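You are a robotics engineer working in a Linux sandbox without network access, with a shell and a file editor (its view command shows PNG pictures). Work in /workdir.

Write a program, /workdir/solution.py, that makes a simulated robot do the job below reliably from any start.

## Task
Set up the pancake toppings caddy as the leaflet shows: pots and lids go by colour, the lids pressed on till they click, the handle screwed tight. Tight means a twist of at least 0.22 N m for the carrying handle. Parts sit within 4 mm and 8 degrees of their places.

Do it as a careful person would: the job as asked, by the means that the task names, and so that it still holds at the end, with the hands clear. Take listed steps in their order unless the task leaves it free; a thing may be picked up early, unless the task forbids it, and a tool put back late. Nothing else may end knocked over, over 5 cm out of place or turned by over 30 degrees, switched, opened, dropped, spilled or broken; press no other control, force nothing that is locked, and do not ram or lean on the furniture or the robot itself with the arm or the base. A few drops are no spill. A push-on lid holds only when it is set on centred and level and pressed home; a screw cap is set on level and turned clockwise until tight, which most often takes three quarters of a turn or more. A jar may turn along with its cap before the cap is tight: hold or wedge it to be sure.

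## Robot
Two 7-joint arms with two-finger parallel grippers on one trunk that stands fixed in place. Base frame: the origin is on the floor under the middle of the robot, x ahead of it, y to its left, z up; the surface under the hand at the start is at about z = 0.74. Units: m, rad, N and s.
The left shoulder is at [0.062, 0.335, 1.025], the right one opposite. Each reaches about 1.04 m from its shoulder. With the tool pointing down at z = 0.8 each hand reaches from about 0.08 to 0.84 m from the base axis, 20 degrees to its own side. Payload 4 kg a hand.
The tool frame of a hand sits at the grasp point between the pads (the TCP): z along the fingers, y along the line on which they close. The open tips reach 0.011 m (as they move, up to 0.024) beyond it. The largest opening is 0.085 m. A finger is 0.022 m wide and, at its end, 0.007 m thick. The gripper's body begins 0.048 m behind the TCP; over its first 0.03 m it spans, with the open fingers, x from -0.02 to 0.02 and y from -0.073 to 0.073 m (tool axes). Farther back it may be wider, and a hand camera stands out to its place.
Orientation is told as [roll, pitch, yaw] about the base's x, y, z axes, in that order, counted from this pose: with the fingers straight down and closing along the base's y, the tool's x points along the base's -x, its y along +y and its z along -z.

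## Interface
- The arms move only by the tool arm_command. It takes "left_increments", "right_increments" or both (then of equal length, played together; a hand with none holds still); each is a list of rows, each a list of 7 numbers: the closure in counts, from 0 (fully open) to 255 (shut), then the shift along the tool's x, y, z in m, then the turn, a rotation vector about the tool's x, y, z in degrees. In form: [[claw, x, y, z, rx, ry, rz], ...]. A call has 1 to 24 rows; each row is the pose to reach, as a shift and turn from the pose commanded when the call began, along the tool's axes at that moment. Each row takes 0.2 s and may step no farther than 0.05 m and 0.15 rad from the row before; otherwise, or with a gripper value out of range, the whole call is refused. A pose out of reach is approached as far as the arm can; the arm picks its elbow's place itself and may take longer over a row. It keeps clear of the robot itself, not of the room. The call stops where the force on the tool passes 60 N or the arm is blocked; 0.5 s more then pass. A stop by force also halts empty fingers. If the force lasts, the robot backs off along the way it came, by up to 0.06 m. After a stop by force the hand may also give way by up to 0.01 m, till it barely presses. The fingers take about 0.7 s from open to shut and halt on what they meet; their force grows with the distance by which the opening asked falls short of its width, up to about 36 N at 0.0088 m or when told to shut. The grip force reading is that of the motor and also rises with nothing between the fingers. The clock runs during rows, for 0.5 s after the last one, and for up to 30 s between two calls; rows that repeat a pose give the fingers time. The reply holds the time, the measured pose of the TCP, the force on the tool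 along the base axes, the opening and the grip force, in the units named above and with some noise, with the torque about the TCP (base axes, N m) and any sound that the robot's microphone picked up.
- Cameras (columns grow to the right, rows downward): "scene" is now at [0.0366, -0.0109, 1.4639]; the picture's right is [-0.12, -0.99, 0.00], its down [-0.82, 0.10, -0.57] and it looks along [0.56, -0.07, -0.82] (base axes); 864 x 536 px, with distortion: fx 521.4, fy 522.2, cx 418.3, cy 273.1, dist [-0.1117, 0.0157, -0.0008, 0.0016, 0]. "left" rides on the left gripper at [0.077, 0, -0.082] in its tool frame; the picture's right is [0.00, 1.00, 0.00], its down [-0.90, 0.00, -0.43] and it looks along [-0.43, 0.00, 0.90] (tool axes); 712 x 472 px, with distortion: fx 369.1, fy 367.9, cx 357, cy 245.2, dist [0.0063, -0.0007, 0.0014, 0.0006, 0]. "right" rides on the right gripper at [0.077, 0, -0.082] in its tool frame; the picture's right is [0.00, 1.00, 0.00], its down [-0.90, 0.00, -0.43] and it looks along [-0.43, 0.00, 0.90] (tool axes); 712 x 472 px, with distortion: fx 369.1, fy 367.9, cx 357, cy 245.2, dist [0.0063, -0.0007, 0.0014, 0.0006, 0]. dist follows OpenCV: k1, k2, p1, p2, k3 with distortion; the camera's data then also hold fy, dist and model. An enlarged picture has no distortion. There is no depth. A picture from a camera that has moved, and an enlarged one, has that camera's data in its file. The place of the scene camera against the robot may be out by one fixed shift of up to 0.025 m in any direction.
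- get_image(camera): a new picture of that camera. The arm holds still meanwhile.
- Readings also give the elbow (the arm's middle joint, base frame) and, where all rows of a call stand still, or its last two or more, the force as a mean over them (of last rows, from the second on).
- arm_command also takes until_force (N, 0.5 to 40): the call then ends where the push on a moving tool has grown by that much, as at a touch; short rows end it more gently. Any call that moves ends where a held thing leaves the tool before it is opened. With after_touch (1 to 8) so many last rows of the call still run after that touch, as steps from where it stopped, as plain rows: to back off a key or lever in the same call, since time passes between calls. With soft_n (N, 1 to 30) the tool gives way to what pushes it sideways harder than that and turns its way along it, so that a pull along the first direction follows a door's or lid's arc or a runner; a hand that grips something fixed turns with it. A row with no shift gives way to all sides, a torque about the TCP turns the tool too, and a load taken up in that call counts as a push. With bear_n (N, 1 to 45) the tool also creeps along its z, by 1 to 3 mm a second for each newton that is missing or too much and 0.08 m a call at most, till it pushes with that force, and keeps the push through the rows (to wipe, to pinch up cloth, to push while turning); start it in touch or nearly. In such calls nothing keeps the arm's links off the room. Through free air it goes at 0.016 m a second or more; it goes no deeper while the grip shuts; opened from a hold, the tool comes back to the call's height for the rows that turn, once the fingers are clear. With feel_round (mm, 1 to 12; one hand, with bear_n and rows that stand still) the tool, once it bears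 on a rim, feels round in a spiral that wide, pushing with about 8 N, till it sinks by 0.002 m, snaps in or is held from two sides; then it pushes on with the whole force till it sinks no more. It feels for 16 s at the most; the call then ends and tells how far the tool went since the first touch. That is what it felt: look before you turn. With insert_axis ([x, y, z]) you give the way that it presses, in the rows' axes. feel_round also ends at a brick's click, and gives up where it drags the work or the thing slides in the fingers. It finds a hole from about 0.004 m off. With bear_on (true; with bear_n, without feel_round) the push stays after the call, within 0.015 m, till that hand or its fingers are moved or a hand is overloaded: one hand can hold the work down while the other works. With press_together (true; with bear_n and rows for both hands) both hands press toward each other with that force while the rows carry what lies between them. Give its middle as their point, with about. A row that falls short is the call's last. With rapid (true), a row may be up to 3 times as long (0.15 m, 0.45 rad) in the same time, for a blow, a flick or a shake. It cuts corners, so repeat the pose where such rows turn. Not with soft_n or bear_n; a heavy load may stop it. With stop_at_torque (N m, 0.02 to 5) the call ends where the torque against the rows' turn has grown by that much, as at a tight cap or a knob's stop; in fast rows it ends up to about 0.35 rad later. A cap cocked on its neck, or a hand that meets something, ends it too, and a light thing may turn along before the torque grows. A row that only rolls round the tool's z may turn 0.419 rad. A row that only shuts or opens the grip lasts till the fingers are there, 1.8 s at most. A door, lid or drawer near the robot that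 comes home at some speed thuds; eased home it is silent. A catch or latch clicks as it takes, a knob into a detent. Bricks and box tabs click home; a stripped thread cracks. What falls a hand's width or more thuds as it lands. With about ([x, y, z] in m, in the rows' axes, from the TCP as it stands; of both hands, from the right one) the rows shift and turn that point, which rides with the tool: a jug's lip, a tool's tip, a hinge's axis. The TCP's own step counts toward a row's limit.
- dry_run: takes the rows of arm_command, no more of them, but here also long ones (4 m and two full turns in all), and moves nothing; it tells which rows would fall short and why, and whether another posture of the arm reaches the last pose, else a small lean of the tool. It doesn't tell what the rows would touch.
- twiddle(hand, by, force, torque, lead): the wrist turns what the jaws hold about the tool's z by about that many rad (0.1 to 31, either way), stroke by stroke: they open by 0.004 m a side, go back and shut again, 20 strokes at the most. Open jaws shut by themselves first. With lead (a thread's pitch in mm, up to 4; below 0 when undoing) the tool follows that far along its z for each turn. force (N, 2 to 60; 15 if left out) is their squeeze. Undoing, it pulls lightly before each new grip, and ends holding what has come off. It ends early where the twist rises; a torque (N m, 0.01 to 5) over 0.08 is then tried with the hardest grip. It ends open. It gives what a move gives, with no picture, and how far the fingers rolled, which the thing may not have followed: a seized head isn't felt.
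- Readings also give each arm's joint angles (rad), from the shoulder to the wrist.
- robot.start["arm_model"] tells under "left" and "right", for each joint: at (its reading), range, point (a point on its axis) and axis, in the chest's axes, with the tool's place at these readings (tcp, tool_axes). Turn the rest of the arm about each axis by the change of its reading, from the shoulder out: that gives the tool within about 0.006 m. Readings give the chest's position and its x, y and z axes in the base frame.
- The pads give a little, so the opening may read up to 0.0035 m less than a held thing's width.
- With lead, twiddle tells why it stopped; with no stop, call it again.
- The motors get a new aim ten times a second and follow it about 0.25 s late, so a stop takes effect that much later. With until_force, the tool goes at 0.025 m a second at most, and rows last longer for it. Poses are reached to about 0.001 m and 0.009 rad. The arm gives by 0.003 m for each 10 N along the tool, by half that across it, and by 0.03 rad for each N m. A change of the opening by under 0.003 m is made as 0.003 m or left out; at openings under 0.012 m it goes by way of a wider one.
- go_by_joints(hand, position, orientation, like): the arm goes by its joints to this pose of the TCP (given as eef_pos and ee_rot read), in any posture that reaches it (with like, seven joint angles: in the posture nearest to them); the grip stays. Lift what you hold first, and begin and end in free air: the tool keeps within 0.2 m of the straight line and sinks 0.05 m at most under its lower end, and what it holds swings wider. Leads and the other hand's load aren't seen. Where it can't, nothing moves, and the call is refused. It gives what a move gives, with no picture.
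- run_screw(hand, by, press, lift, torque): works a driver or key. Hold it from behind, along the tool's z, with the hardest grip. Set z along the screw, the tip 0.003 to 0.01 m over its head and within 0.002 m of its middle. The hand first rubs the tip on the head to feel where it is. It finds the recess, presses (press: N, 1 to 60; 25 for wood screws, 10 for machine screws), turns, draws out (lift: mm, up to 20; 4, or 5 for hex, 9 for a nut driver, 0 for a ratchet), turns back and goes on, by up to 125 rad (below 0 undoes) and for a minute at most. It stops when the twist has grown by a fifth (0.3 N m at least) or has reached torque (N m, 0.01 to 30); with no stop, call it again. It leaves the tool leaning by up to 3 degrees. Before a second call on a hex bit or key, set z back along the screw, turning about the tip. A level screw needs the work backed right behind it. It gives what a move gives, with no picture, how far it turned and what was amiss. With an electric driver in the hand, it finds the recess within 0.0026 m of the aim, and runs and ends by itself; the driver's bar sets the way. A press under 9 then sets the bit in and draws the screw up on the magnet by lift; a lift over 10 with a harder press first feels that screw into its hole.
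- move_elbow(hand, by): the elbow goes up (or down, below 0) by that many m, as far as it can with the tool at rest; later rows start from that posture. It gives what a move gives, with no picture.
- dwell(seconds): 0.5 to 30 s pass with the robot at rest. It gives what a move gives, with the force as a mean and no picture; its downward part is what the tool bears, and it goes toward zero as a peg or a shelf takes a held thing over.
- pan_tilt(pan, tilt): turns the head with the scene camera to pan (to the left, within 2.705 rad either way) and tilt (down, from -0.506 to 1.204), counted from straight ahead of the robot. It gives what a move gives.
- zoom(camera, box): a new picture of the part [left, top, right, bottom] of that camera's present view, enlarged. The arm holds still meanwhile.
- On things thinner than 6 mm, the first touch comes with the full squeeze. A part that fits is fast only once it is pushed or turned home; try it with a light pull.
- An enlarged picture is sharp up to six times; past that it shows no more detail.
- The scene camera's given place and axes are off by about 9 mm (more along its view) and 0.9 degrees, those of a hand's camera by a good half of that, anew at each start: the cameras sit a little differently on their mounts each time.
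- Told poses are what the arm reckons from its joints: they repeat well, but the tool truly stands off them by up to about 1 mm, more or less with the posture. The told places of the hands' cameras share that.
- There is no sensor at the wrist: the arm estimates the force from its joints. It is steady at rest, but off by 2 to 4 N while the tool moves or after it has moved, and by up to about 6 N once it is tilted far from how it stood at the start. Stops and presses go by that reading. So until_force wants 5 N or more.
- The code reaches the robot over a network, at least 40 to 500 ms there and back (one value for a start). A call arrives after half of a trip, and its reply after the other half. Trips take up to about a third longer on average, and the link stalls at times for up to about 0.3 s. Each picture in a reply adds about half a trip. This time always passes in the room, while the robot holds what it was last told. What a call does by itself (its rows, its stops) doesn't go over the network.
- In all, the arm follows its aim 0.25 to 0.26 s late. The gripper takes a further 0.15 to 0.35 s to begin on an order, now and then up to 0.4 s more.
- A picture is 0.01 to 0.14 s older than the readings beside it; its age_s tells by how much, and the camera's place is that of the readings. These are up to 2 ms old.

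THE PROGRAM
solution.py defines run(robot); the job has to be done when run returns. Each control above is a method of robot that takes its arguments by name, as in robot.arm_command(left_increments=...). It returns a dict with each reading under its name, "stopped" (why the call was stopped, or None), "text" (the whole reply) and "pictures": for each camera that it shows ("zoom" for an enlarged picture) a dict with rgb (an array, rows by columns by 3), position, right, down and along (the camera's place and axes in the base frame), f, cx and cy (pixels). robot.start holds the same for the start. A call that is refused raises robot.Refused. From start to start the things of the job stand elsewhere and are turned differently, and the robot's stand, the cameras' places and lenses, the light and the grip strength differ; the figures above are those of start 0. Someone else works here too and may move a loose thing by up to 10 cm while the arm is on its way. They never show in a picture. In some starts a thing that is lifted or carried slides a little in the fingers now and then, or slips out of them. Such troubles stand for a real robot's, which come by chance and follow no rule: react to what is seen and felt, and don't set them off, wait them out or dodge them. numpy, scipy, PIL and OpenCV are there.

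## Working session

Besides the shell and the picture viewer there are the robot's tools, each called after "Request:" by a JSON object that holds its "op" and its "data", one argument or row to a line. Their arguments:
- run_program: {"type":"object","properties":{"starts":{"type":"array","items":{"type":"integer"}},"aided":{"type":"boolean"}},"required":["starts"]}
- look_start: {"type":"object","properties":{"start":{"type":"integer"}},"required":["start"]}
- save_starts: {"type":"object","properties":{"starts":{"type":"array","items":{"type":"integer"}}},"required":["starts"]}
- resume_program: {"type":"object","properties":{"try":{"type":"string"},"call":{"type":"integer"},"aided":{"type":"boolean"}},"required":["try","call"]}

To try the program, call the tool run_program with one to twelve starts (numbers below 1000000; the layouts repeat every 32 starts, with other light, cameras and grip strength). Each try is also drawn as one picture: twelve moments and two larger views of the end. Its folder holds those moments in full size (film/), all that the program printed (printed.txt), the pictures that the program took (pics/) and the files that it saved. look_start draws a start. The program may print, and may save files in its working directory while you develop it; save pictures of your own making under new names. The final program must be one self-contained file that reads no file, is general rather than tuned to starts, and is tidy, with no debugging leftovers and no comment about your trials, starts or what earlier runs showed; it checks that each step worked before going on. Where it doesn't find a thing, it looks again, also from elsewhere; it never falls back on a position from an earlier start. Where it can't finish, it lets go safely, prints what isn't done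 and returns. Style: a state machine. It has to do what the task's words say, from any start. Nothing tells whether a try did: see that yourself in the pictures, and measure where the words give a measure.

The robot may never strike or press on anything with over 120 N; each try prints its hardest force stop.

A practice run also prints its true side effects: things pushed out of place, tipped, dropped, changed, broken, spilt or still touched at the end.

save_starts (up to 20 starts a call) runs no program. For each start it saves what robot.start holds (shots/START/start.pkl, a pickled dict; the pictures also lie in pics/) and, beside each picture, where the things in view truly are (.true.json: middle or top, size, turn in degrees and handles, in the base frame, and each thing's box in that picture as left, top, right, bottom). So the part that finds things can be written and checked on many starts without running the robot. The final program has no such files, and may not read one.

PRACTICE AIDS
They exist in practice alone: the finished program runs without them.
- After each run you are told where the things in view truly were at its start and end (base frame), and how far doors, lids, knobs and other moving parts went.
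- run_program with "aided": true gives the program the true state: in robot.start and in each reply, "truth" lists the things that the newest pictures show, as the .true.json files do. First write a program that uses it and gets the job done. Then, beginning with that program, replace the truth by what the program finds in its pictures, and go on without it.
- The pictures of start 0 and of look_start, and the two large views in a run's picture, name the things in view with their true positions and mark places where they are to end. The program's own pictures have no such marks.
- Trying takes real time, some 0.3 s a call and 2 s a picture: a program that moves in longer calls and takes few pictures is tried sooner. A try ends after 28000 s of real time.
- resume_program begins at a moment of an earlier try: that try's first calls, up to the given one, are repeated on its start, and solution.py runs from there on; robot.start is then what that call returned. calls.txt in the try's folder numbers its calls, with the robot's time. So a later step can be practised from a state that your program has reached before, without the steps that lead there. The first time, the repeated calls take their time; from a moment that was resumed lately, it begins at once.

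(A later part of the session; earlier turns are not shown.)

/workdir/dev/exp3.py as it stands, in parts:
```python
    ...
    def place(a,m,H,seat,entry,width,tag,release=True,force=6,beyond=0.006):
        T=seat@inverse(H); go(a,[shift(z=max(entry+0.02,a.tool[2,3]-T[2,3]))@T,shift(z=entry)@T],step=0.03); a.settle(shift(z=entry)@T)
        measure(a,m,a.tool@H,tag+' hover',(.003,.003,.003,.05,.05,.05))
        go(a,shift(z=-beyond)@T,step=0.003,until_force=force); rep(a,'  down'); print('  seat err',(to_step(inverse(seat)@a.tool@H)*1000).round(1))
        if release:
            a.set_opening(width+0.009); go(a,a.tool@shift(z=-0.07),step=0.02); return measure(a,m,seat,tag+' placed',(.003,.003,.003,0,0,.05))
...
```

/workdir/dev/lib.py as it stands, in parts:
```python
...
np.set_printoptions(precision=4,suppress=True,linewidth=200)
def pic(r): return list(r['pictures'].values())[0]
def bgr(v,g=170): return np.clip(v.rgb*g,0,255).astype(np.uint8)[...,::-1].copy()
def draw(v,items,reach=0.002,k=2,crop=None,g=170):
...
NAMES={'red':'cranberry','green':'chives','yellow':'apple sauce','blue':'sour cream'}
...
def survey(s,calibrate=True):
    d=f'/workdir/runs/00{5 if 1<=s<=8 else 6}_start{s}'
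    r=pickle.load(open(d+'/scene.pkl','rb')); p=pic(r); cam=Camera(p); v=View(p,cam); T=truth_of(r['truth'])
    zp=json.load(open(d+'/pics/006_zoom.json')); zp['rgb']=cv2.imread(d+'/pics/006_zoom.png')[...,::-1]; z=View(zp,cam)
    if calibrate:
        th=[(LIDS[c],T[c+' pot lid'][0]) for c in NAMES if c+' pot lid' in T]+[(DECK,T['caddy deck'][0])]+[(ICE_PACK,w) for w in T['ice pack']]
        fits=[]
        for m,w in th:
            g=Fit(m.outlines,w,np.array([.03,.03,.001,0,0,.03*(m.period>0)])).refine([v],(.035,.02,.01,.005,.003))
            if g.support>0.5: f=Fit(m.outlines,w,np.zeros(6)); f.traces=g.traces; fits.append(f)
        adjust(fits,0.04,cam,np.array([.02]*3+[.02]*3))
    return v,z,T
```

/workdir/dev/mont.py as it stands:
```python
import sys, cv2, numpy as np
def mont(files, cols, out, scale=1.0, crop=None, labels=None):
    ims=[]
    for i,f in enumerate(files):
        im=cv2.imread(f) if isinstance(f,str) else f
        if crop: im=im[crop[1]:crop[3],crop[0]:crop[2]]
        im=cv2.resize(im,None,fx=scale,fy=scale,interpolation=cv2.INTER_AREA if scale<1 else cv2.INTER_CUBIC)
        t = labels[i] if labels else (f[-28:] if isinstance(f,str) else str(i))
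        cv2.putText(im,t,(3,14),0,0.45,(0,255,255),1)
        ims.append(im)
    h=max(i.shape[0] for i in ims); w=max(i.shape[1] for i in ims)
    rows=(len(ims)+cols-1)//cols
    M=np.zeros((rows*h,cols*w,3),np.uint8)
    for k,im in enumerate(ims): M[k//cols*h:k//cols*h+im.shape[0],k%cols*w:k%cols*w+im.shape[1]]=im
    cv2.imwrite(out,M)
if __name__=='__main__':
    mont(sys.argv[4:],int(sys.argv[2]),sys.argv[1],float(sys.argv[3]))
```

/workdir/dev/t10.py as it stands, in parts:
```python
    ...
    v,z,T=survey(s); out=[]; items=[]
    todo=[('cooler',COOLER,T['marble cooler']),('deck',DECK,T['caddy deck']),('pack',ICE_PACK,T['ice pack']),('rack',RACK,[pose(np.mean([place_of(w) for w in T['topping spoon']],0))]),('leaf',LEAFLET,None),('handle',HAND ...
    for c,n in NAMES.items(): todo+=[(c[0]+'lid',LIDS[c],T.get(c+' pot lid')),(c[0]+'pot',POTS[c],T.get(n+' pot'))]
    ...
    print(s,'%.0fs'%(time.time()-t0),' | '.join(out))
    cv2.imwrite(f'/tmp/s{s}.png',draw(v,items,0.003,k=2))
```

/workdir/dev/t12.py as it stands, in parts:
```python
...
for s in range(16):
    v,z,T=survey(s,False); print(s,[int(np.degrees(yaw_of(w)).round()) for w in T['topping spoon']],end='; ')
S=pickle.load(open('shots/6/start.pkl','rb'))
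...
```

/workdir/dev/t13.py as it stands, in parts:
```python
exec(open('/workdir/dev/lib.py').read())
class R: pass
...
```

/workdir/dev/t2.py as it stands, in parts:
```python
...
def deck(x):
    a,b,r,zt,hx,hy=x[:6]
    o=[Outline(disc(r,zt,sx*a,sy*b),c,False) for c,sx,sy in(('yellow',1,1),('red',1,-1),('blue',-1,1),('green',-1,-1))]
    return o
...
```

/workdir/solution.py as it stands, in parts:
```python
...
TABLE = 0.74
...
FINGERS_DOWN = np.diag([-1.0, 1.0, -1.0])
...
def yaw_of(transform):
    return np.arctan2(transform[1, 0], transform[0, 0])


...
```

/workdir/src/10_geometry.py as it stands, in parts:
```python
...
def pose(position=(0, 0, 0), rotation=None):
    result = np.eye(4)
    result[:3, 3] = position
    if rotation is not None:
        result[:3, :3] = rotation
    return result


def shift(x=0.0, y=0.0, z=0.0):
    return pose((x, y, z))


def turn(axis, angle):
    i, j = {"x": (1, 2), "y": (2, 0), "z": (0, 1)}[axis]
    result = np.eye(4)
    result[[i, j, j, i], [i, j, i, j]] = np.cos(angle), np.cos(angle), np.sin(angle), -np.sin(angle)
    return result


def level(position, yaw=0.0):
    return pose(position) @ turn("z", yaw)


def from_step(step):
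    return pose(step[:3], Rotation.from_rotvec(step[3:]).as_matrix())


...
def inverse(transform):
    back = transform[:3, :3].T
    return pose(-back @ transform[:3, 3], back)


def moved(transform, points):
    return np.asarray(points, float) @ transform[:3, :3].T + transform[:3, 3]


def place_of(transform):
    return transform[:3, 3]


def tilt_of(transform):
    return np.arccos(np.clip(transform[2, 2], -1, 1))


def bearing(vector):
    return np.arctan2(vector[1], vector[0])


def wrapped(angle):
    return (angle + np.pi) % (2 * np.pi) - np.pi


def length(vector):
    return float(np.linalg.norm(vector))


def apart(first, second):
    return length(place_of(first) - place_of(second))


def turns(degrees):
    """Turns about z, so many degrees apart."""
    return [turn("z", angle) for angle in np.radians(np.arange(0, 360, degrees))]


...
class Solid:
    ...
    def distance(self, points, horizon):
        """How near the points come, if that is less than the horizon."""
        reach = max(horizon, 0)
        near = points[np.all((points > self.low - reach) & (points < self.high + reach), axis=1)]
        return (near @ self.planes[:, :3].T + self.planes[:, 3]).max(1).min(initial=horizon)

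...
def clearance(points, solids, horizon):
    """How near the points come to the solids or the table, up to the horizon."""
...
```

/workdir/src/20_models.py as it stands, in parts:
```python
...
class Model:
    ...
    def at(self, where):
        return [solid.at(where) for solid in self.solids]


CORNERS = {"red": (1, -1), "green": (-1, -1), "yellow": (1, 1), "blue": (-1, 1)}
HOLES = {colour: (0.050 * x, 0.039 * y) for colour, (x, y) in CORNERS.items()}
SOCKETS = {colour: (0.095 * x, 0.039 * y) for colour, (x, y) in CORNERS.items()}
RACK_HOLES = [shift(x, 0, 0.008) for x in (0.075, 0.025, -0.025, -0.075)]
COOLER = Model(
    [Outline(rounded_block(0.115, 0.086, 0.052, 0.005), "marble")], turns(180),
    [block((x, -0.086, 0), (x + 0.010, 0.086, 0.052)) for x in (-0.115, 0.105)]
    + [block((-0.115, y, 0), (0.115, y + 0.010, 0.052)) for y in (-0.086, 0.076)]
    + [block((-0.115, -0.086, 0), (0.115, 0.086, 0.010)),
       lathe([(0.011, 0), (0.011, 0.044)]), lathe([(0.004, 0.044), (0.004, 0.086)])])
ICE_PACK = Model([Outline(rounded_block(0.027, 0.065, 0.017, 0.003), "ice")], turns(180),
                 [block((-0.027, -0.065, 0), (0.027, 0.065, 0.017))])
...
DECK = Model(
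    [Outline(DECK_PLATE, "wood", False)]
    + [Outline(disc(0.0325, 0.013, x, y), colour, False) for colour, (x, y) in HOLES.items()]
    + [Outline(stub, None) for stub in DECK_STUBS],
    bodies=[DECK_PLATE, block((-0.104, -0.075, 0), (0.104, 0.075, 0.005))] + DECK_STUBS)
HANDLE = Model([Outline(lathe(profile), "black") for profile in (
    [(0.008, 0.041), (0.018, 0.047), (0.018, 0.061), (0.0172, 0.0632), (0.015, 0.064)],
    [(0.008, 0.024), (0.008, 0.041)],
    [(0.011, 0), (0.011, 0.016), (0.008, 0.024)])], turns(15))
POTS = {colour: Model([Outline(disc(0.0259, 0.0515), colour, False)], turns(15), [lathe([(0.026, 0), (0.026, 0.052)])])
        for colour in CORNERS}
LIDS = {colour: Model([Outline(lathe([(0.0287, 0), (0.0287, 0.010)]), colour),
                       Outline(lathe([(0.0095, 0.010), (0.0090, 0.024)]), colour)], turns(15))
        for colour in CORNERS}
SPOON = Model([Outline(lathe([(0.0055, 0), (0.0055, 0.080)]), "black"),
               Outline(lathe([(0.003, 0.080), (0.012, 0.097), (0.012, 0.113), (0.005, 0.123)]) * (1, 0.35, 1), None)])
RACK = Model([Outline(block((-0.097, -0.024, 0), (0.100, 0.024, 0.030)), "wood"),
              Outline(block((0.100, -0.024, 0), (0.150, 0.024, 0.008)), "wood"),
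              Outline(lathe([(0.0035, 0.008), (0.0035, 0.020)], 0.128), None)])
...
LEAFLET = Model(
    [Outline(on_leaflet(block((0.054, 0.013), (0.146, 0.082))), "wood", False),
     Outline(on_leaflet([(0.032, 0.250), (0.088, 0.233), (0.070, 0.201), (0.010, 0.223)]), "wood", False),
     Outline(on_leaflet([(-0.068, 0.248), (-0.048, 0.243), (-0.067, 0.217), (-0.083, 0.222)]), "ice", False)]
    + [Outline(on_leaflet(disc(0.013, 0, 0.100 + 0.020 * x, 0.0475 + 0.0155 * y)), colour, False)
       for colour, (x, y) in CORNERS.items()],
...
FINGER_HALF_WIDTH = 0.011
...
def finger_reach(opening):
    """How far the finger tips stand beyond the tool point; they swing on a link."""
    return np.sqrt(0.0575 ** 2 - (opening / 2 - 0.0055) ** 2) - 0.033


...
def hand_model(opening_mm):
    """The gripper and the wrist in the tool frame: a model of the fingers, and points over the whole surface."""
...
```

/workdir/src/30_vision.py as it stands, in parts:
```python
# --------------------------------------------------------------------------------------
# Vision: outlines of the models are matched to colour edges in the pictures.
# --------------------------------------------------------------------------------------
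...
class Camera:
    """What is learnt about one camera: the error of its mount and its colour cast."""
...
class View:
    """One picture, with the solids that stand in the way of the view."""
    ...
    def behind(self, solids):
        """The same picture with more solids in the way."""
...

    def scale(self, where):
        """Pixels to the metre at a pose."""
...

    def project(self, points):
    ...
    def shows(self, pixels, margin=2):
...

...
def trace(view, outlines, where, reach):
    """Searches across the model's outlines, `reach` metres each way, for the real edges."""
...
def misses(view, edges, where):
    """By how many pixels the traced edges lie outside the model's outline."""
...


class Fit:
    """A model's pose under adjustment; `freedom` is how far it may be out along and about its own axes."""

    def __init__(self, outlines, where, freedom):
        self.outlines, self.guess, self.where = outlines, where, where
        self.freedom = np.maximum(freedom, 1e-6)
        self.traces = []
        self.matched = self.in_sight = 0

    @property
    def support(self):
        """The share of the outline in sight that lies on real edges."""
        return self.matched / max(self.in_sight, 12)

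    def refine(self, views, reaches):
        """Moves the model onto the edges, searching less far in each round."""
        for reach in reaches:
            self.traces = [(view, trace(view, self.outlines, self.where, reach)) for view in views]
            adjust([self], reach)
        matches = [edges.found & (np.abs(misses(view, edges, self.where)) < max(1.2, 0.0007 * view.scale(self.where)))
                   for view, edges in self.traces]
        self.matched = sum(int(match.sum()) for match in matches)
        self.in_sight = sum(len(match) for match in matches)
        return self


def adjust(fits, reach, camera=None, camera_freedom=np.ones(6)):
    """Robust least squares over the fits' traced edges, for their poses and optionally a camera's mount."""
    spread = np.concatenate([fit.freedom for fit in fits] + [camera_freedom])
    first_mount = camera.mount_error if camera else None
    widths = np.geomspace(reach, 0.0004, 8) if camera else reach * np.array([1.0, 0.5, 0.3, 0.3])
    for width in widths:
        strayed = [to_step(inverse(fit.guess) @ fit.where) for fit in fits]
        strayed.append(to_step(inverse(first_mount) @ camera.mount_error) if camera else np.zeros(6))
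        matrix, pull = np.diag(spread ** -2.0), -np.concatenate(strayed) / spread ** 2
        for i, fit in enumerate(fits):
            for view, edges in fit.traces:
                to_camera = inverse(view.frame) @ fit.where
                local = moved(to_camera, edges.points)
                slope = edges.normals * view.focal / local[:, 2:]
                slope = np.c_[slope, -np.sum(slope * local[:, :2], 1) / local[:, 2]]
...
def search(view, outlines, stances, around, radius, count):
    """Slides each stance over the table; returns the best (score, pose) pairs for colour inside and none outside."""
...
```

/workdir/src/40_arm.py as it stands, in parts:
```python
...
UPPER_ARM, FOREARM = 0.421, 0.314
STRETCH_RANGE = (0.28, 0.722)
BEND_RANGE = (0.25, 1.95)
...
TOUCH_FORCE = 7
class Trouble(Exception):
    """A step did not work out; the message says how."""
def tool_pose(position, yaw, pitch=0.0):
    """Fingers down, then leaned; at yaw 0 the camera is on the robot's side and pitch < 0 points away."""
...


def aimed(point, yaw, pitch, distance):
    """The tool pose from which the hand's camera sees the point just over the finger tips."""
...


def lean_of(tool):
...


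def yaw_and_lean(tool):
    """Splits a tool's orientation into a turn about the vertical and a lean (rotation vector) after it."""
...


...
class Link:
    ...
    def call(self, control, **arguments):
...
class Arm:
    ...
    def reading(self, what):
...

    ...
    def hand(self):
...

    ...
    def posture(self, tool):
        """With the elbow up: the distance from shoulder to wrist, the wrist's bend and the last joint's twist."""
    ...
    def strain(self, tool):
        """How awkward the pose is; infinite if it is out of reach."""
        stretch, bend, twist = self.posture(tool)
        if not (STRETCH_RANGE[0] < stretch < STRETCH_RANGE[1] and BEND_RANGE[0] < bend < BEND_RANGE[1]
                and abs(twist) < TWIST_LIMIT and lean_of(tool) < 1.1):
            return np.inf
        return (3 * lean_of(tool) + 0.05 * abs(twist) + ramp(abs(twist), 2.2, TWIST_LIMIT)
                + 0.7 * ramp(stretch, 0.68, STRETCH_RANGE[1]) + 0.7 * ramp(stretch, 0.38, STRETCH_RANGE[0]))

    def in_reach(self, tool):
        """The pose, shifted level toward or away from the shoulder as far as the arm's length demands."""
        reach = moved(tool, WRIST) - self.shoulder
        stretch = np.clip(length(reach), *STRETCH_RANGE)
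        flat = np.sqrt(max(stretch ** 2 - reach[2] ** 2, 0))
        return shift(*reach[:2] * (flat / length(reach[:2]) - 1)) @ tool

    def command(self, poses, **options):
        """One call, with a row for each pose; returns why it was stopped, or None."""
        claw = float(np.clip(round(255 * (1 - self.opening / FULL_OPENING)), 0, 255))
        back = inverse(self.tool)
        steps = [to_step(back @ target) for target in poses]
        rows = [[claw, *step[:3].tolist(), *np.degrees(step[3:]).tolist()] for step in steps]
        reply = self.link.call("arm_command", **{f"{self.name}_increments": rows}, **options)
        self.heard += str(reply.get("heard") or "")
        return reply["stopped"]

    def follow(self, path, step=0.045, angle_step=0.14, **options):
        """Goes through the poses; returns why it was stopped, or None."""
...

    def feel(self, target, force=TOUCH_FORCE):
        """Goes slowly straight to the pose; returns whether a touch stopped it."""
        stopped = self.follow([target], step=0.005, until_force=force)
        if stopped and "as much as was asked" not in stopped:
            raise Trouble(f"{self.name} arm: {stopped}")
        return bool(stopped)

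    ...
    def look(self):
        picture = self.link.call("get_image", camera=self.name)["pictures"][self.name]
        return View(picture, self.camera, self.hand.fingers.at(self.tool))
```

```bash
cd /workdir && python3 - <<'EOF'
p='src/40_arm.py'; s=open(p).read()
s=s.replace('self.heard += str(reply.get("heard") or "")','self.heard += reply["text"].partition("heard:")[2]')
s=s.replace('STRETCH_RANGE = (0.28, 0.722)','STRETCH_RANGE = (0.28, 0.718)')
s=s.replace('''        stretch = np.clip(length(reach), *STRETCH_RANGE)''','''        stretch = np.clip(length(reach), STRETCH_RANGE[0] - 0.01, STRETCH_RANGE[1] + 0.006)''')
s=s.replace('''        return (3 * lean_of(tool) + 0.05''','''        return (3 * lean_of(tool) + max(-tool[2, 0], 0) + 0.05''')
s=s.replace('''    def feel(self, target, force=TOUCH_FORCE):
        """Goes slowly straight to the pose; returns whether a touch stopped it."""
        stopped = self.follow([target], step=0.005, until_force=force)''','''    def feel(self, *path):
        """Goes slowly through the poses; returns whether a touch stopped it."""
        stopped = self.follow(path, step=0.005, until_force=TOUCH_FORCE)''')
open(p,'w').write(s)
p='src/30_vision.py'; s=open(p).read()
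a=s.index('class Fit:'); b=s.index('def adjust(')
s=s[:a]+'''class Fit:
    """A model's pose under adjustment; `freedom` is how far it may be out along and about the pivot's axes."""

    def __init__(self, model, where, freedom, pivot=None):
        self.frame = self.guess = pose(moved(where, model.middle)) if pivot is None else pivot
        self.offset = inverse(self.frame) @ where
        self.outlines = [outline._replace(points=moved(self.offset, outline.points)) for outline in model.outlines]
        self.freedom = np.maximum(freedom, 1e-6)
        self.traces = []
        self.matched = self.in_sight = 0

    @property
    def where(self):
        return self.frame @ self.offset

    @property
    def support(self):
        """The share of the outline in sight that lies on real edges."""
        return self.matched / max(self.in_sight, 12)

    def refine(self, views, reach):
        """Moves the model onto the edges, searching less far in each round."""
        for reach in np.geomspace(reach, 0.001, 1 + int(np.log2(reach / 0.0007))):
            self.traces = [(view, trace(view, self.outlines, self.frame, reach)) for view in views]
            adjust([self], reach)
        matches = [edges.found & (np.abs(misses(view, edges, self.frame)) < max(1.2, 0.0007 * view.scale(self.frame)))
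                   for view, edges in self.traces]
        self.matched = sum(int(match.sum()) for match in matches)
        self.in_sight = sum(len(match) for match in matches)
        return self


'''+s[b:].replace('fit.where','fit.frame')
open(p,'w').write(s)
EOF
cat > src/50_things.py <<'EOF'
# --------------------------------------------------------------------------------------
# The things on the table: where they are, how they are held and where they belong.
# --------------------------------------------------------------------------------------

# `tool` is the tool's pose on the part; `slack` is how much wider the fingers open to get there.
# Only a `final` grip may put the part in its seat.
Grip = namedtuple("Grip", "tool width slack cost final")

DECK_HEIGHT = 0.0445
POT_HEIGHT = 0.031
FLOOR_HEIGHT = 0.014
HANDLE_LYING = shift(-0.032, 0, 0.0111) @ turn("y", np.radians(82.5))


def grips_from_above(width, floor, pitches, yaws=(0,), offsets=(0,), slacks=(0.012,), final_pitch=30):
    """Grips whose finger tips end at the height `floor`, at `offsets` along the pads from the part's middle."""
    grips = []
    for pitch, yaw, offset, slack in itertools.product(pitches, yaws, offsets, slacks):
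        lean = np.radians(pitch)
        tips = tool_pose((offset, 0, floor + FINGER_HALF_WIDTH * abs(np.sin(lean))), 0, lean)
        tool = turn("z", np.radians(yaw)) @ tips @ shift(z=-finger_reach(width))
        grips.append(Grip(tool, width, slack, 100 * (0.012 - slack), abs(pitch) <= final_pitch))
    return grips


def handle_grips():
    """Along its axis for screwing; aslant on the head, or across the barrel, for when it lies."""
    def aslant(height, width, pitch, cost):
        tool = tool_pose((0, 0, height), 0, np.radians(pitch)) @ shift(z=0.007 - finger_reach(width))
        return Grip(tool, width, 0.012, cost, False)

    return (grips_from_above(0.036, 0.046, [0])
            + [aslant(0.0545, 0.036, side * pitch, 0) for pitch in (30, 42, 55, 68, 82, 100, 118) for side in (1, -1)]
            + [aslant(0.006, 0.022, side * pitch, 1) for pitch in (82, 100, 118) for side in (1, -1)])


class Place(namedtuple("Place", "holder seat")):
    """A pose on the holder, or in the base frame if there is none."""

    @property
    def where(self):
        return self.holder.where @ self.seat if self.holder else self.seat


class Thing:
    """`rests` are its ways of lying on the table; `enough` is the support at which it counts as seen."""

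    def __init__(self, name, model, rests=(np.eye(4),), enough=0.6):
        self.name, self.model, self.rests, self.enough = name, model, rests, enough
        self.place = None

    @property
    def where(self):
        return self.place.where if self.place else None

    @property
    def holder(self):
        return self.place.holder if self.place else None

    def stances(self):
        """The poses at the origin of the table in which it is searched for."""
        return [shift(z=TABLE) @ turned @ rest for rest in self.rests
                for turned in turns(10)[:36 if tilt_of(rest) else int(np.ceil(36 / len(self.model.alike)))]]


class Part(Thing):
    """A thing to be put into one of its `seats` on the cooler.

    It is free when `entry` above the seat, and has gone in when it stops less than `play` above it.
    """

    def __init__(self, name, model, grips, seats, entry, play, **looks):
        super().__init__(name, model, **looks)
        self.grips, self.seats, self.entry, self.play = grips, seats, entry, play
        self.done = False


def caddy_parts():
    """The parts in the leaflet's order."""
    leans = (0, 12, -12, 24, -24, 36, -36)
    bays = [shift(x, 0, FLOOR_HEIGHT) for x in (0.05, -0.05)]
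    pack_grips = grips_from_above(0.054, 0.004, (0, 15, -15, 30, -30, 45, -45), [90], (0.033, -0.033), (0.012, 0.006))
    deck_grips = grips_from_above(0.028, 0.0155, leans[:5], range(0, 360, 30))
    spoon_grips = grips_from_above(0.011, 0.061, leans[:3], (0, 180), slacks=(0.018,))
    parts = [Part("ice pack", ICE_PACK, pack_grips, bays, 0.022, 0.0028) for _ in bays]
    parts.append(Part("deck", DECK, deck_grips, [shift(z=DECK_HEIGHT) @ way for way in turns(180)], 0.052, 0.0035))
    parts.append(Part("handle", HANDLE, handle_grips(), [shift(z=DECK_HEIGHT + 0.029)], 0.024, 0.0075,
                      rests=(np.eye(4), HANDLE_LYING)))
    parts += [Part(f"{colour} pot", POTS[colour], grips_from_above(0.052, 0.033, leans),
                   [shift(*HOLES[colour], POT_HEIGHT)], 0.052, 0.008, enough=0.55) for colour in CORNERS]
    parts += [Part(f"{colour} lid", LIDS[colour], grips_from_above(0.019, 0.0115, leans, final_pitch=12),
                   [shift(*HOLES[colour], POT_HEIGHT + 0.045)], 0.022, 0.010) for colour in CORNERS]
    sockets = [shift(*socket, FLOOR_HEIGHT) for socket in SOCKETS.values()]
    return parts + [Part("spoon", SPOON, spoon_grips, sockets, 0.068, 0.015, enough=0.45) for _ in sockets]


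class Table:
    """What is known of the things on the table."""

    def __init__(self):
        self.leaflet = Thing("leaflet", LEAFLET)
        self.cooler = Thing("cooler", COOLER, enough=0.4)
        self.rack = Thing("spoon rack", RACK)
        self.parts = caddy_parts()
        self.things = [self.leaflet, self.cooler, self.rack] + self.parts
        self.deck = self.parts[2]
        for spoon, hole in zip(self.parts[-4:], RACK_HOLES):
            spoon.place = Place(self.rack, hole)

    def known(self):
        return [thing for thing in self.things if thing.place and (thing.holder or thing).place]

    def solids(self, *leave_out):
        return [solid for thing in self.known() if thing not in leave_out for solid in thing.model.at(thing.where)]

    def marker(self, thing):
        """The thing to look at to learn where this one is."""
        thing = thing.holder or thing
        return self.deck if thing is self.cooler and self.deck.done else thing

    def put(self, thing, where):
        """Notes a measured pose; what the thing is fixed to goes along."""
        if thing.holder:
            thing, where = thing.holder, where @ inverse(thing.place.seat)
        thing.place = Place(None, where)

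    def vacant(self, part, holder, seats):
        taken = [other.place.seat for other in self.parts
                 if other is not part and other.model is part.model and other.holder is holder]
        return [Place(holder, seat) for seat in seats if all(apart(seat, other) > 0.01 for other in taken)]

    def free_spots(self, part):
        """Points of bare table for setting the part down, the roomiest first."""
        solids = self.solids(part)
        grid = [np.array([x, y, TABLE]) for x in np.arange(0.36, 0.66, 0.03) for y in np.arange(-0.36, 0.37, 0.04)]
        enough = part.model.radius + 0.06

        def room(spot):
            return min(solid.distance(np.array([spot + (0, 0, 0.007)]), enough) for solid in solids)

        spots = []
        for gap, spot in sorted(((room(spot), spot) for spot in grid),
                                key=lambda item: 0.08 * length(item[1][:2] - (0.48, 0)) - item[0]):
            if gap > part.model.radius + 0.015 and all(length(spot - other) > 0.15 for other in spots):
                spots.append(spot)
        return spots[:4]

    def fit(self, thing, views, where, spread):
        """Fits the thing, at rest within about `spread` of the pose, to the views."""
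        askew = tilt_of(where) > 0.5
        freedom = (spread, spread, 0.003 if askew else 0.001, 0.1 * askew, 0.1 * askew, spread / thing.model.radius)
        screens = self.solids(thing)
        return Fit(thing.model, where, freedom).refine([view.behind(screens) for view in views], spread)

    def confirm(self, thing, views, spread=0.008):
        """Measures the thing anew if it still is about where it was."""
        fit = self.fit(thing, views, thing.where, spread)
        seen = fit.support >= thing.enough and fit.matched >= 15
        if seen:
            self.put(thing, fit.where)
        return seen

    def candidates(self, thing, view, around=(0.62, 0.0), radius=0.68):
        """Fits at the likeliest places of the thing in the view, the best first."""
        rivals = [solid for other in self.known() if other is not thing
                  and thing.model.colour in [outline.colour for outline in other.model.outlines]
                  for solid in other.model.at(other.where)]
        stances = thing.stances()
        if thing.holder:
            stances = [stance @ thing.place.seat for stance in stances]
        guesses = search(view.behind(rivals), thing.model.outlines, stances, np.array(around), radius, 4)
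        fits = [(score, self.fit(thing, [view], guess, 0.012)) for score, guess in guesses
                if score > max(0.12, 0.55 * guesses[0][0])]
        return [fit for score, fit in sorted(fits, key=lambda item: -item[0] - 2 * item[1].support)]

    def seek(self, thing, view, around, radius):
        """Searches the view near a point; returns whether the thing was found."""
        fits = self.candidates(thing, view, around[:2], radius)
        found = bool(fits) and fits[0].support >= thing.enough and fits[0].matched >= 20
        if found:
            self.put(thing, fits[0].where)
        return found


class Head:
    """The scene camera."""

    def __init__(self, link):
        self.link = link
        self.camera = Camera(link.robot.start["pictures"]["scene"])
        self.wide = None

    def look(self):
        self.wide = View(self.link.call("get_image", camera="scene")["pictures"]["scene"], self.camera)
        return self.wide

    def zoom(self, point, times=4):
        half = self.wide.size / times / 2
        middle = np.clip(self.wide.project(point), half, self.wide.size - half)
        box = [int(edge) for edge in (*(middle - half), *(middle + half))]
        return View(self.link.call("zoom", camera="scene", box=box)["pictures"]["zoom"], self.camera)


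def calibrate(camera, views, table, things, doubt, freedom):
    """Finds the camera's mount from things that may show `doubt` metres off; returns how well it all agrees.

    With the `freedom` of a few centimetres the things' places are found along with it, from the views' parallax.
    """
    fits = []
    for thing in things:
        fit = Fit(thing.model, thing.where, np.array([1, 1, 0.02, 0, 0, 5]) * freedom)
        for view in views:
            if view.shows(view.project(place_of(thing.where)), 10):
                found = table.candidates(thing, view, place_of(thing.where)[:2], doubt)[:1]
                if found and found[0].support > 0.7 and found[0].matched > 20:
                    where = min((found[0].where @ way for way in thing.model.alike),
                                key=lambda where: length(where - thing.where))
                    fit.traces.append((view, trace(view.behind(table.solids(thing)), fit.outlines,
                                                   where @ inverse(fit.offset), 0.002)))
        if fit.traces:
            fits.append((thing, fit))
    adjust([fit for _, fit in fits], doubt, camera, np.array([0.01] * 3 + [0.015] * 3))
    errors = [np.abs(misses(view, edges, fit.frame))[edges.found] for _, fit in fits for view, edges in fit.traces]
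    for thing, fit in fits:
        table.put(thing, fit.where)
    return sum(np.median(error) < 0.8 for error in errors), len(errors)


EOF
cat > src/60_planning.py <<'EOF'
# --------------------------------------------------------------------------------------
# Planning: which hand takes a part how, where it sets it down, and by which way it goes.
# --------------------------------------------------------------------------------------

ROOM = 0.012
REGRIP_COST = 4.0
TRAVEL_FLOOR = TABLE + 0.065

# The part is gripped as it lies at `start` (None if it is held already) and set down at the place `goal`.
Plan = namedtuple("Plan", "cost arm grip start goal")


def easiest_hold(arm, grip, places, rise, solids):
    """The place where the grip, and a straight rise from it, come easiest: (cost, place)."""
    skin = hand_model(round((grip.width + grip.slack) * 1000)).skin
    tools = [place.where @ grip.tool for place in places]
    strains = [max(arm.strain(tool), arm.strain(shift(z=rise) @ tool)) for tool in tools]
    best = (np.inf, None)
    for index in np.argsort(strains):
        if strains[index] >= best[0]:
            break
        room = ROOM
        for height in (0, 0.015, 0.035, 0.06, 0.09):
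            if room > 0.001:
                room = clearance(moved(arm.in_reach(shift(z=height) @ tools[index]), skin), solids, room)
        cost = strains[index] + 3 * (1 - room / ROOM) ** 2
        if room > 0.001 and cost < best[0]:
            best = (cost, places[index])
    return best


def holds(part, place, options, solids):
    """For each (arm, grip) the cost of having the part at the place, or turned alike, and that turned place."""
    places = [place._replace(seat=place.seat @ way) for way in part.model.alike]
    rise = part.entry if place.holder else 0.025
    return [easiest_hold(arm, grip, places, rise, solids) for arm, grip in options]


def resting_places(table, part):
    """Where the part may be set down to take it with another grip or the other hand."""
    if part.model is SPOON:
        return table.vacant(part, table.rack, RACK_HOLES) + table.vacant(part, table.cooler, part.seats)
    return [Place(None, level(spot, yaw) @ rest) for spot in table.free_spots(part) for rest in part.rests
            for yaw in ([0] if part.model.round and not tilt_of(rest) else np.radians([0, 120, 240]))]


def plan_transfer(table, arms, part, seats, held=None):
    """The first move on the cheapest way into one of the seats; `held` is the (arm, grip) that has the part now."""
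    options = [(arm, grip) for arm in arms for grip in part.grips] + ([held] if held else [])
    solids = table.solids(part)
    if held:
        start = [(np.inf, None)] * (len(options) - 1) + [(0.0, None)]
    else:
        start = holds(part, part.place, options, solids)

    def cheapest(origin, targets):
        plans = [Plan(pick + put + grip.cost + to_go, arm, grip, taken and taken.where, goal)
                 for target, to_go in targets
                 for (arm, grip), (pick, taken), (put, goal) in zip(options, origin, target) if grip.final or to_go]
        return min(plans, key=lambda plan: plan.cost, default=Plan(np.inf, *[None] * 4))

    targets = finals = [(holds(part, seat, options, solids), 0) for seat in seats]
    if cheapest(start, finals).cost > REGRIP_COST + 2:
        rests = [holds(part, place, options, solids) for place in resting_places(table, part)]
        for _ in range(2):
            targets = finals + [(rest, REGRIP_COST + cheapest(rest, targets).cost) for rest in rests]
    plan = cheapest(start, targets)
    if plan.cost == np.inf:
        raise Trouble(f"no grip gets the {part.name} to its place")
    return plan


def sweeps(arm, start, goal):
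    """A way across from pose to pose, in fine steps, turning so that the last joint stays within its range."""
    (first_yaw, first_lean), (last_yaw, last_lean) = yaw_and_lean(start), yaw_and_lean(goal)
    ways = []
    for swing in wrapped(last_yaw - first_yaw) + np.array([0, 2 * np.pi, -2 * np.pi]):
        count = 2 + int(max(apart(start, goal) / 0.03, (abs(swing) + length(last_lean - first_lean)) / 0.13))
        way = [arm.in_reach(level(place_of(start) * (1 - share) + place_of(goal) * share, first_yaw + swing * share)
                            @ from_step(np.r_[0, 0, 0, first_lean * (1 - share) + last_lean * share])
                            @ pose(rotation=FINGERS_DOWN)) for share in np.linspace(0, 1, count)]
        postures = np.array([arm.posture(tool) for tool in way])
        twists = np.unwrap(np.r_[arm.reading("joint angles")[6], postures[:, 2]])
        if abs(twists[-1]) < np.pi and postures[:, 1].max() < BEND_RANGE[1] + 0.05:
            ways.append(way)
    return ways


def route(arm, goal, body, solids, margin=0.015):
    """Up, across and down to the goal: the lowest way on which the body (tool frame) stays clear."""
    start = arm.tool

    def room(tool):
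        return clearance(moved(tool, body), solids, margin)

    def raised(tool, height):
        return arm.in_reach(shift(z=max(height - tool[2, 3], 0)) @ tool)

    def shaft(tool, height):
        return [raised(tool, z) for z in np.arange(height, tool[2, 3] + 0.005, -0.03)]

    needed = [min(room(tool) - 0.002, margin / 3) for tool in (start, goal)]
    for height in np.arange(min(start[2, 3], goal[2, 3]), 1.16, 0.025):
        up, down = shaft(start, height)[::-1], shaft(goal, height)
        for way in sweeps(arm, raised(start, height), raised(goal, height)):
            afield = [tool for tool in way if min(apart(tool, start), apart(tool, goal)) > 0.05]
            if (all(moved(tool, body)[:, 2].min() > TRAVEL_FLOOR for tool in afield)
                    and all(room(tool) >= margin for tool in afield)
                    and all(room(tool) >= min(needed) for tool in way)
                    and all(room(tool) >= needed[0] for tool in up)
                    and all(room(tool) >= needed[1] for tool in down)):
                return up[:-1] + way + down[1:] + [goal]
    raise Trouble(f"no clear way for the {arm.name} hand")


def viewpoints(arm, point, distance, solids, margin, pitches=(0.15, 0.35, -0.15, -0.4, -0.7)):
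    """Tool poses that look at the point from all round, the easiest first."""
    tools = [aimed(point, yaw, pitch, distance) for yaw in np.radians(np.arange(0, 360, 20)) for pitch in pitches]
    tools = sorted((tool for tool in tools if arm.strain(tool) < np.inf), key=arm.strain)
    return (tool for tool in tools if clearance(moved(tool, arm.hand.skin), solids, margin) >= margin)


EOF
cat >> dev/lib.py <<'EOF'
class FakeRobot:
    class Refused(Exception): pass
    def __init__(s,n): s.start=pickle.load(open(f'/workdir/shots/{n}/start.pkl','rb'))
def truth_table(s):
    """Table filled from truth (handle, leaflet from the pictures)"""
    v,z,T=survey(s); t=Table()
    t.put(t.cooler,T['marble cooler'][0]); t.put(t.deck,T['caddy deck'][0])
    sp=T['topping spoon']; r=sp[0].copy(); r[:3,3]=np.mean([place_of(w) for w in sp],0); r[2,3]=TABLE; t.put(t.rack,r)
    for p,w in zip(t.parts[:2],T['ice pack']): t.put(p,w)
    for p in t.parts:
        c=p.name.split()[0]
        if p.name.endswith('pot'): t.put(p,T[NAMES[c]+' pot'][0])
        if p.name.endswith('lid'): t.put(p,T[c+' pot lid'][0])
    t.put(t.leaflet,t.candidates(t.leaflet,v)[0].where)
    print('handle found',t.seek(t.parts[3],z,np.array([.75,.25]),.25),end=' ')
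    return t,v,z,T
EOF
python3 - <<'EOF'
p='/workdir/dev/lib.py'; s=open(p).read()
s=s.replace("g=Fit(m.outlines,w,np.array([.03,.03,.001,0,0,.03*(m.period>0)])).refine([v],(.035,.02,.01,.005,.003))","g=Fit(m,w,np.array([.03,.03,.001,0,0,.03*(not m.round)])).refine([v],.035)").replace("f=Fit(m.outlines,w,np.zeros(6))","f=Fit(m,w,np.zeros(6))")
s=s.replace("def pic(r):","def yaw_of(w): return bearing(w[:2,0])\ndef pic(r):")
open(p,'w').write(s)
EOF
cat > dev/t14.py <<'EOF'
exec(open('/workdir/dev/lib.py').read())
import time
for s in map(int,sys.argv[1:]):
    v,z,T=survey(s); t=Table(); out=[]; t0=time.time()
    sp=T['topping spoon']
    tr={'cooler':T['marble cooler'],'deck':T['caddy deck'],'ice pack':T['ice pack'],'spoon rack':[pose(np.mean([place_of(w) for w in sp],0))]}
    for c,n in NAMES.items(): tr[c+' pot']=T[n+' pot']; tr[c+' lid']=T[c+' pot lid']
    order=[t.leaflet,t.deck,t.rack,t.cooler]+t.parts[:2]+t.parts[8:12]+t.parts[3:8]
    for th in order:
        fits=t.candidates(th,v); f=fits[0]; t.put(th,f.where)
        e=min(np.hypot(*(f.where-w)[:2,3]) for w in tr[th.name])*1000 if th.name in tr else -1
        out.append('%s %.2f/%d%s'%(th.name[0]+th.name[-3:],f.support,e,'!!' if e>8 else ''))
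    print(s,'%.0fs'%(time.time()-t0),' '.join(out))
    cv2.imwrite(f'/tmp/s{s}.png',draw(v,[(th.model.outlines,th.where) for th in t.known()],0.003,k=2))
EOF
(python3 dev/t14.py 0 1 2 3 4 5 6 7 > /tmp/a.txt 2>&1 &  python3 dev/t14.py 8 9 10 11 12 13 14 15 > /tmp/b.txt 2>&1; wait); cat /tmp/a.txt /tmp/b.txt
```

```text
0 4s llet 0.90/-1 deck 0.95/0 sack 0.94/3 cler 0.68/16!! iack 0.85/0 iack 0.81/1 rlid 1.00/0 glid 1.00/0 ylid 0.97/0 blid 0.83/3 hdle 1.00/-1 rpot 0.79/0 gpot 0.83/0 ypot 0.75/0 bpot 0.54/45!!
1 4s llet 0.92/-1 deck 0.82/0 sack 0.92/1 cler 0.47/13!! iack 0.98/3 iack 0.63/3 rlid 1.00/0 glid 1.00/0 ylid 1.00/0 blid 0.91/4 hdle 0.96/-1 rpot 0.83/0 gpot 0.79/1 ypot 0.79/1 bpot 0.54/32!!
2 4s llet 0.93/-1 deck 0.86/4 sack 0.86/2 cler 0.69/0 iack 0.94/0 iack 0.82/2 rlid 1.00/0 glid 1.00/0 ylid 1.00/0 blid 1.00/3 hdle 0.98/-1 rpot 0.83/1 gpot 0.33/15!! ypot 0.75/2 bpot 1.00/97!!
3 4s llet 0.88/-1 deck 0.91/0 sack 0.88/2 cler 0.61/12!! iack 0.95/1 iack 0.97/0 rlid 1.00/0 glid 1.00/0 ylid 1.00/0 blid 1.00/5 hdle 0.93/-1 rpot 0.88/1 gpot 0.79/1 ypot 0.79/1 bpot 1.00/131!!
4 4s llet 0.87/-1 deck 0.91/1 sack 0.91/1 cler 0.66/20!! iack 0.94/2 iack 0.81/3 rlid 1.00/0 glid 1.00/0 ylid 1.00/0 blid 0.90/6 hdle 0.86/-1 rpot 0.79/1 gpot 0.83/2 ypot 0.71/2 bpot 0.62/31!!
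5 4s llet 0.93/-1 deck 0.97/0 sack 0.77/22!! cler 0.42/10!! iack 0.98/2 iack 0.96/1 rlid 1.00/0 glid 0.96/0 ylid 0.96/0 blid 0.82/3 hdle 0.84/-1 rpot 0.79/0 gpot 0.71/0 ypot 0.67/1 bpot 0.62/46!!
6 4s llet 0.88/-1 deck 0.81/0 sack 0.99/1 cler 0.66/9!! iack 0.88/0 iack 0.88/0 rlid 1.00/0 glid 1.00/0 ylid 1.00/0 blid 0.77/7 hdle 1.00/-1 rpot 0.79/1 gpot 0.79/2 ypot 0.75/2 bpot 0.50/45!!
7 4s llet 0.92/-1 deck 0.84/0 sack 0.86/2 cler 0.45/8!! iack 0.83/0 iack 0.79/3 rlid 1.00/0 glid 1.00/0 ylid 1.00/0 blid 0.88/5 hdle 0.79/-1 rpot 0.79/1 gpot 0.79/1 ypot 0.75/2 bpot 0.79/45!!
8 4s llet 0.93/-1 deck 0.84/0 sack 0.97/2 cler 0.65/11!! iack 1.00/0 iack 0.93/0 rlid 1.00/0 glid 0.79/0 ylid 1.00/1 blid 0.91/2 hdle 1.00/-1 rpot 0.75/0 gpot 0.75/0 ypot 0.75/1 bpot 0.33/13!!
9 4s llet 0.90/-1 deck 0.85/0 sack 0.90/3 cler 0.57/10!! iack 1.00/0 iack 0.68/1 rlid 1.00/0 glid 1.00/0 ylid 1.00/0 blid 0.82/7 hdle 0.62/-1 rpot 0.79/1 gpot 0.79/1 ypot 0.75/2 bpot 0.62/37!!
10 4s llet 0.91/-1 deck 0.91/0 sack 0.96/2 cler 0.62/41!! iack 1.00/0 iack 0.97/1 rlid 1.00/0 glid 1.00/0 ylid 1.00/0 blid 0.77/1 hdle 0.96/-1 rpot 0.79/1 gpot 0.79/2 ypot 0.79/1 bpot 0.46/44!!
11 4s llet 0.90/-1 deck 0.95/0 sack 0.92/1 cler 0.70/418!! iack 1.00/0 iack 0.65/2 rlid 1.00/0 glid 1.00/0 ylid 0.96/0 blid 0.91/3 hdle 1.00/-1 rpot 0.88/0 gpot 0.83/1 ypot 0.79/1 bpot 0.71/46!!
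12 4s llet 0.95/-1 deck 0.90/0 sack 0.95/2 cler 0.48/11!! iack 0.93/1 iack 0.64/2 rlid 1.00/0 glid 0.96/0 ylid 1.00/0 blid 0.79/1 hdle 1.00/-1 rpot 0.79/0 gpot 0.75/0 ypot 0.75/0 bpot 0.71/44!!
13 4s llet 0.91/-1 deck 0.91/0 sack 0.95/3 cler 0.33/13!! iack 0.88/0 iack 0.74/1 rlid 1.00/0 glid 1.00/0 ylid 1.00/0 blid 0.95/3 hdle 0.96/-1 rpot 0.83/1 gpot 0.79/1 ypot 0.83/1 bpot 0.29/14!!
14 4s llet 0.87/-1 deck 0.89/0 sack 0.92/1 cler 0.47/16!! iack 1.00/0 iack 0.77/1 rlid 0.96/0 glid 1.00/0 ylid 1.00/0 blid 0.96/3 hdle 0.86/-1 rpot 0.83/0 gpot 0.83/1 ypot 0.75/1 bpot 0.38/41!!
15 4s llet 0.90/-1 deck 0.90/0 sack 0.91/2 cler 0.65/9!! iack 0.90/0 iack 0.59/0 rlid 1.00/0 glid 1.00/0 ylid 1.00/0 blid 0.87/3 hdle 0.89/-1 rpot 0.83/0 gpot 0.83/1 ypot 0.79/1 bpot 0.54/24!!
```

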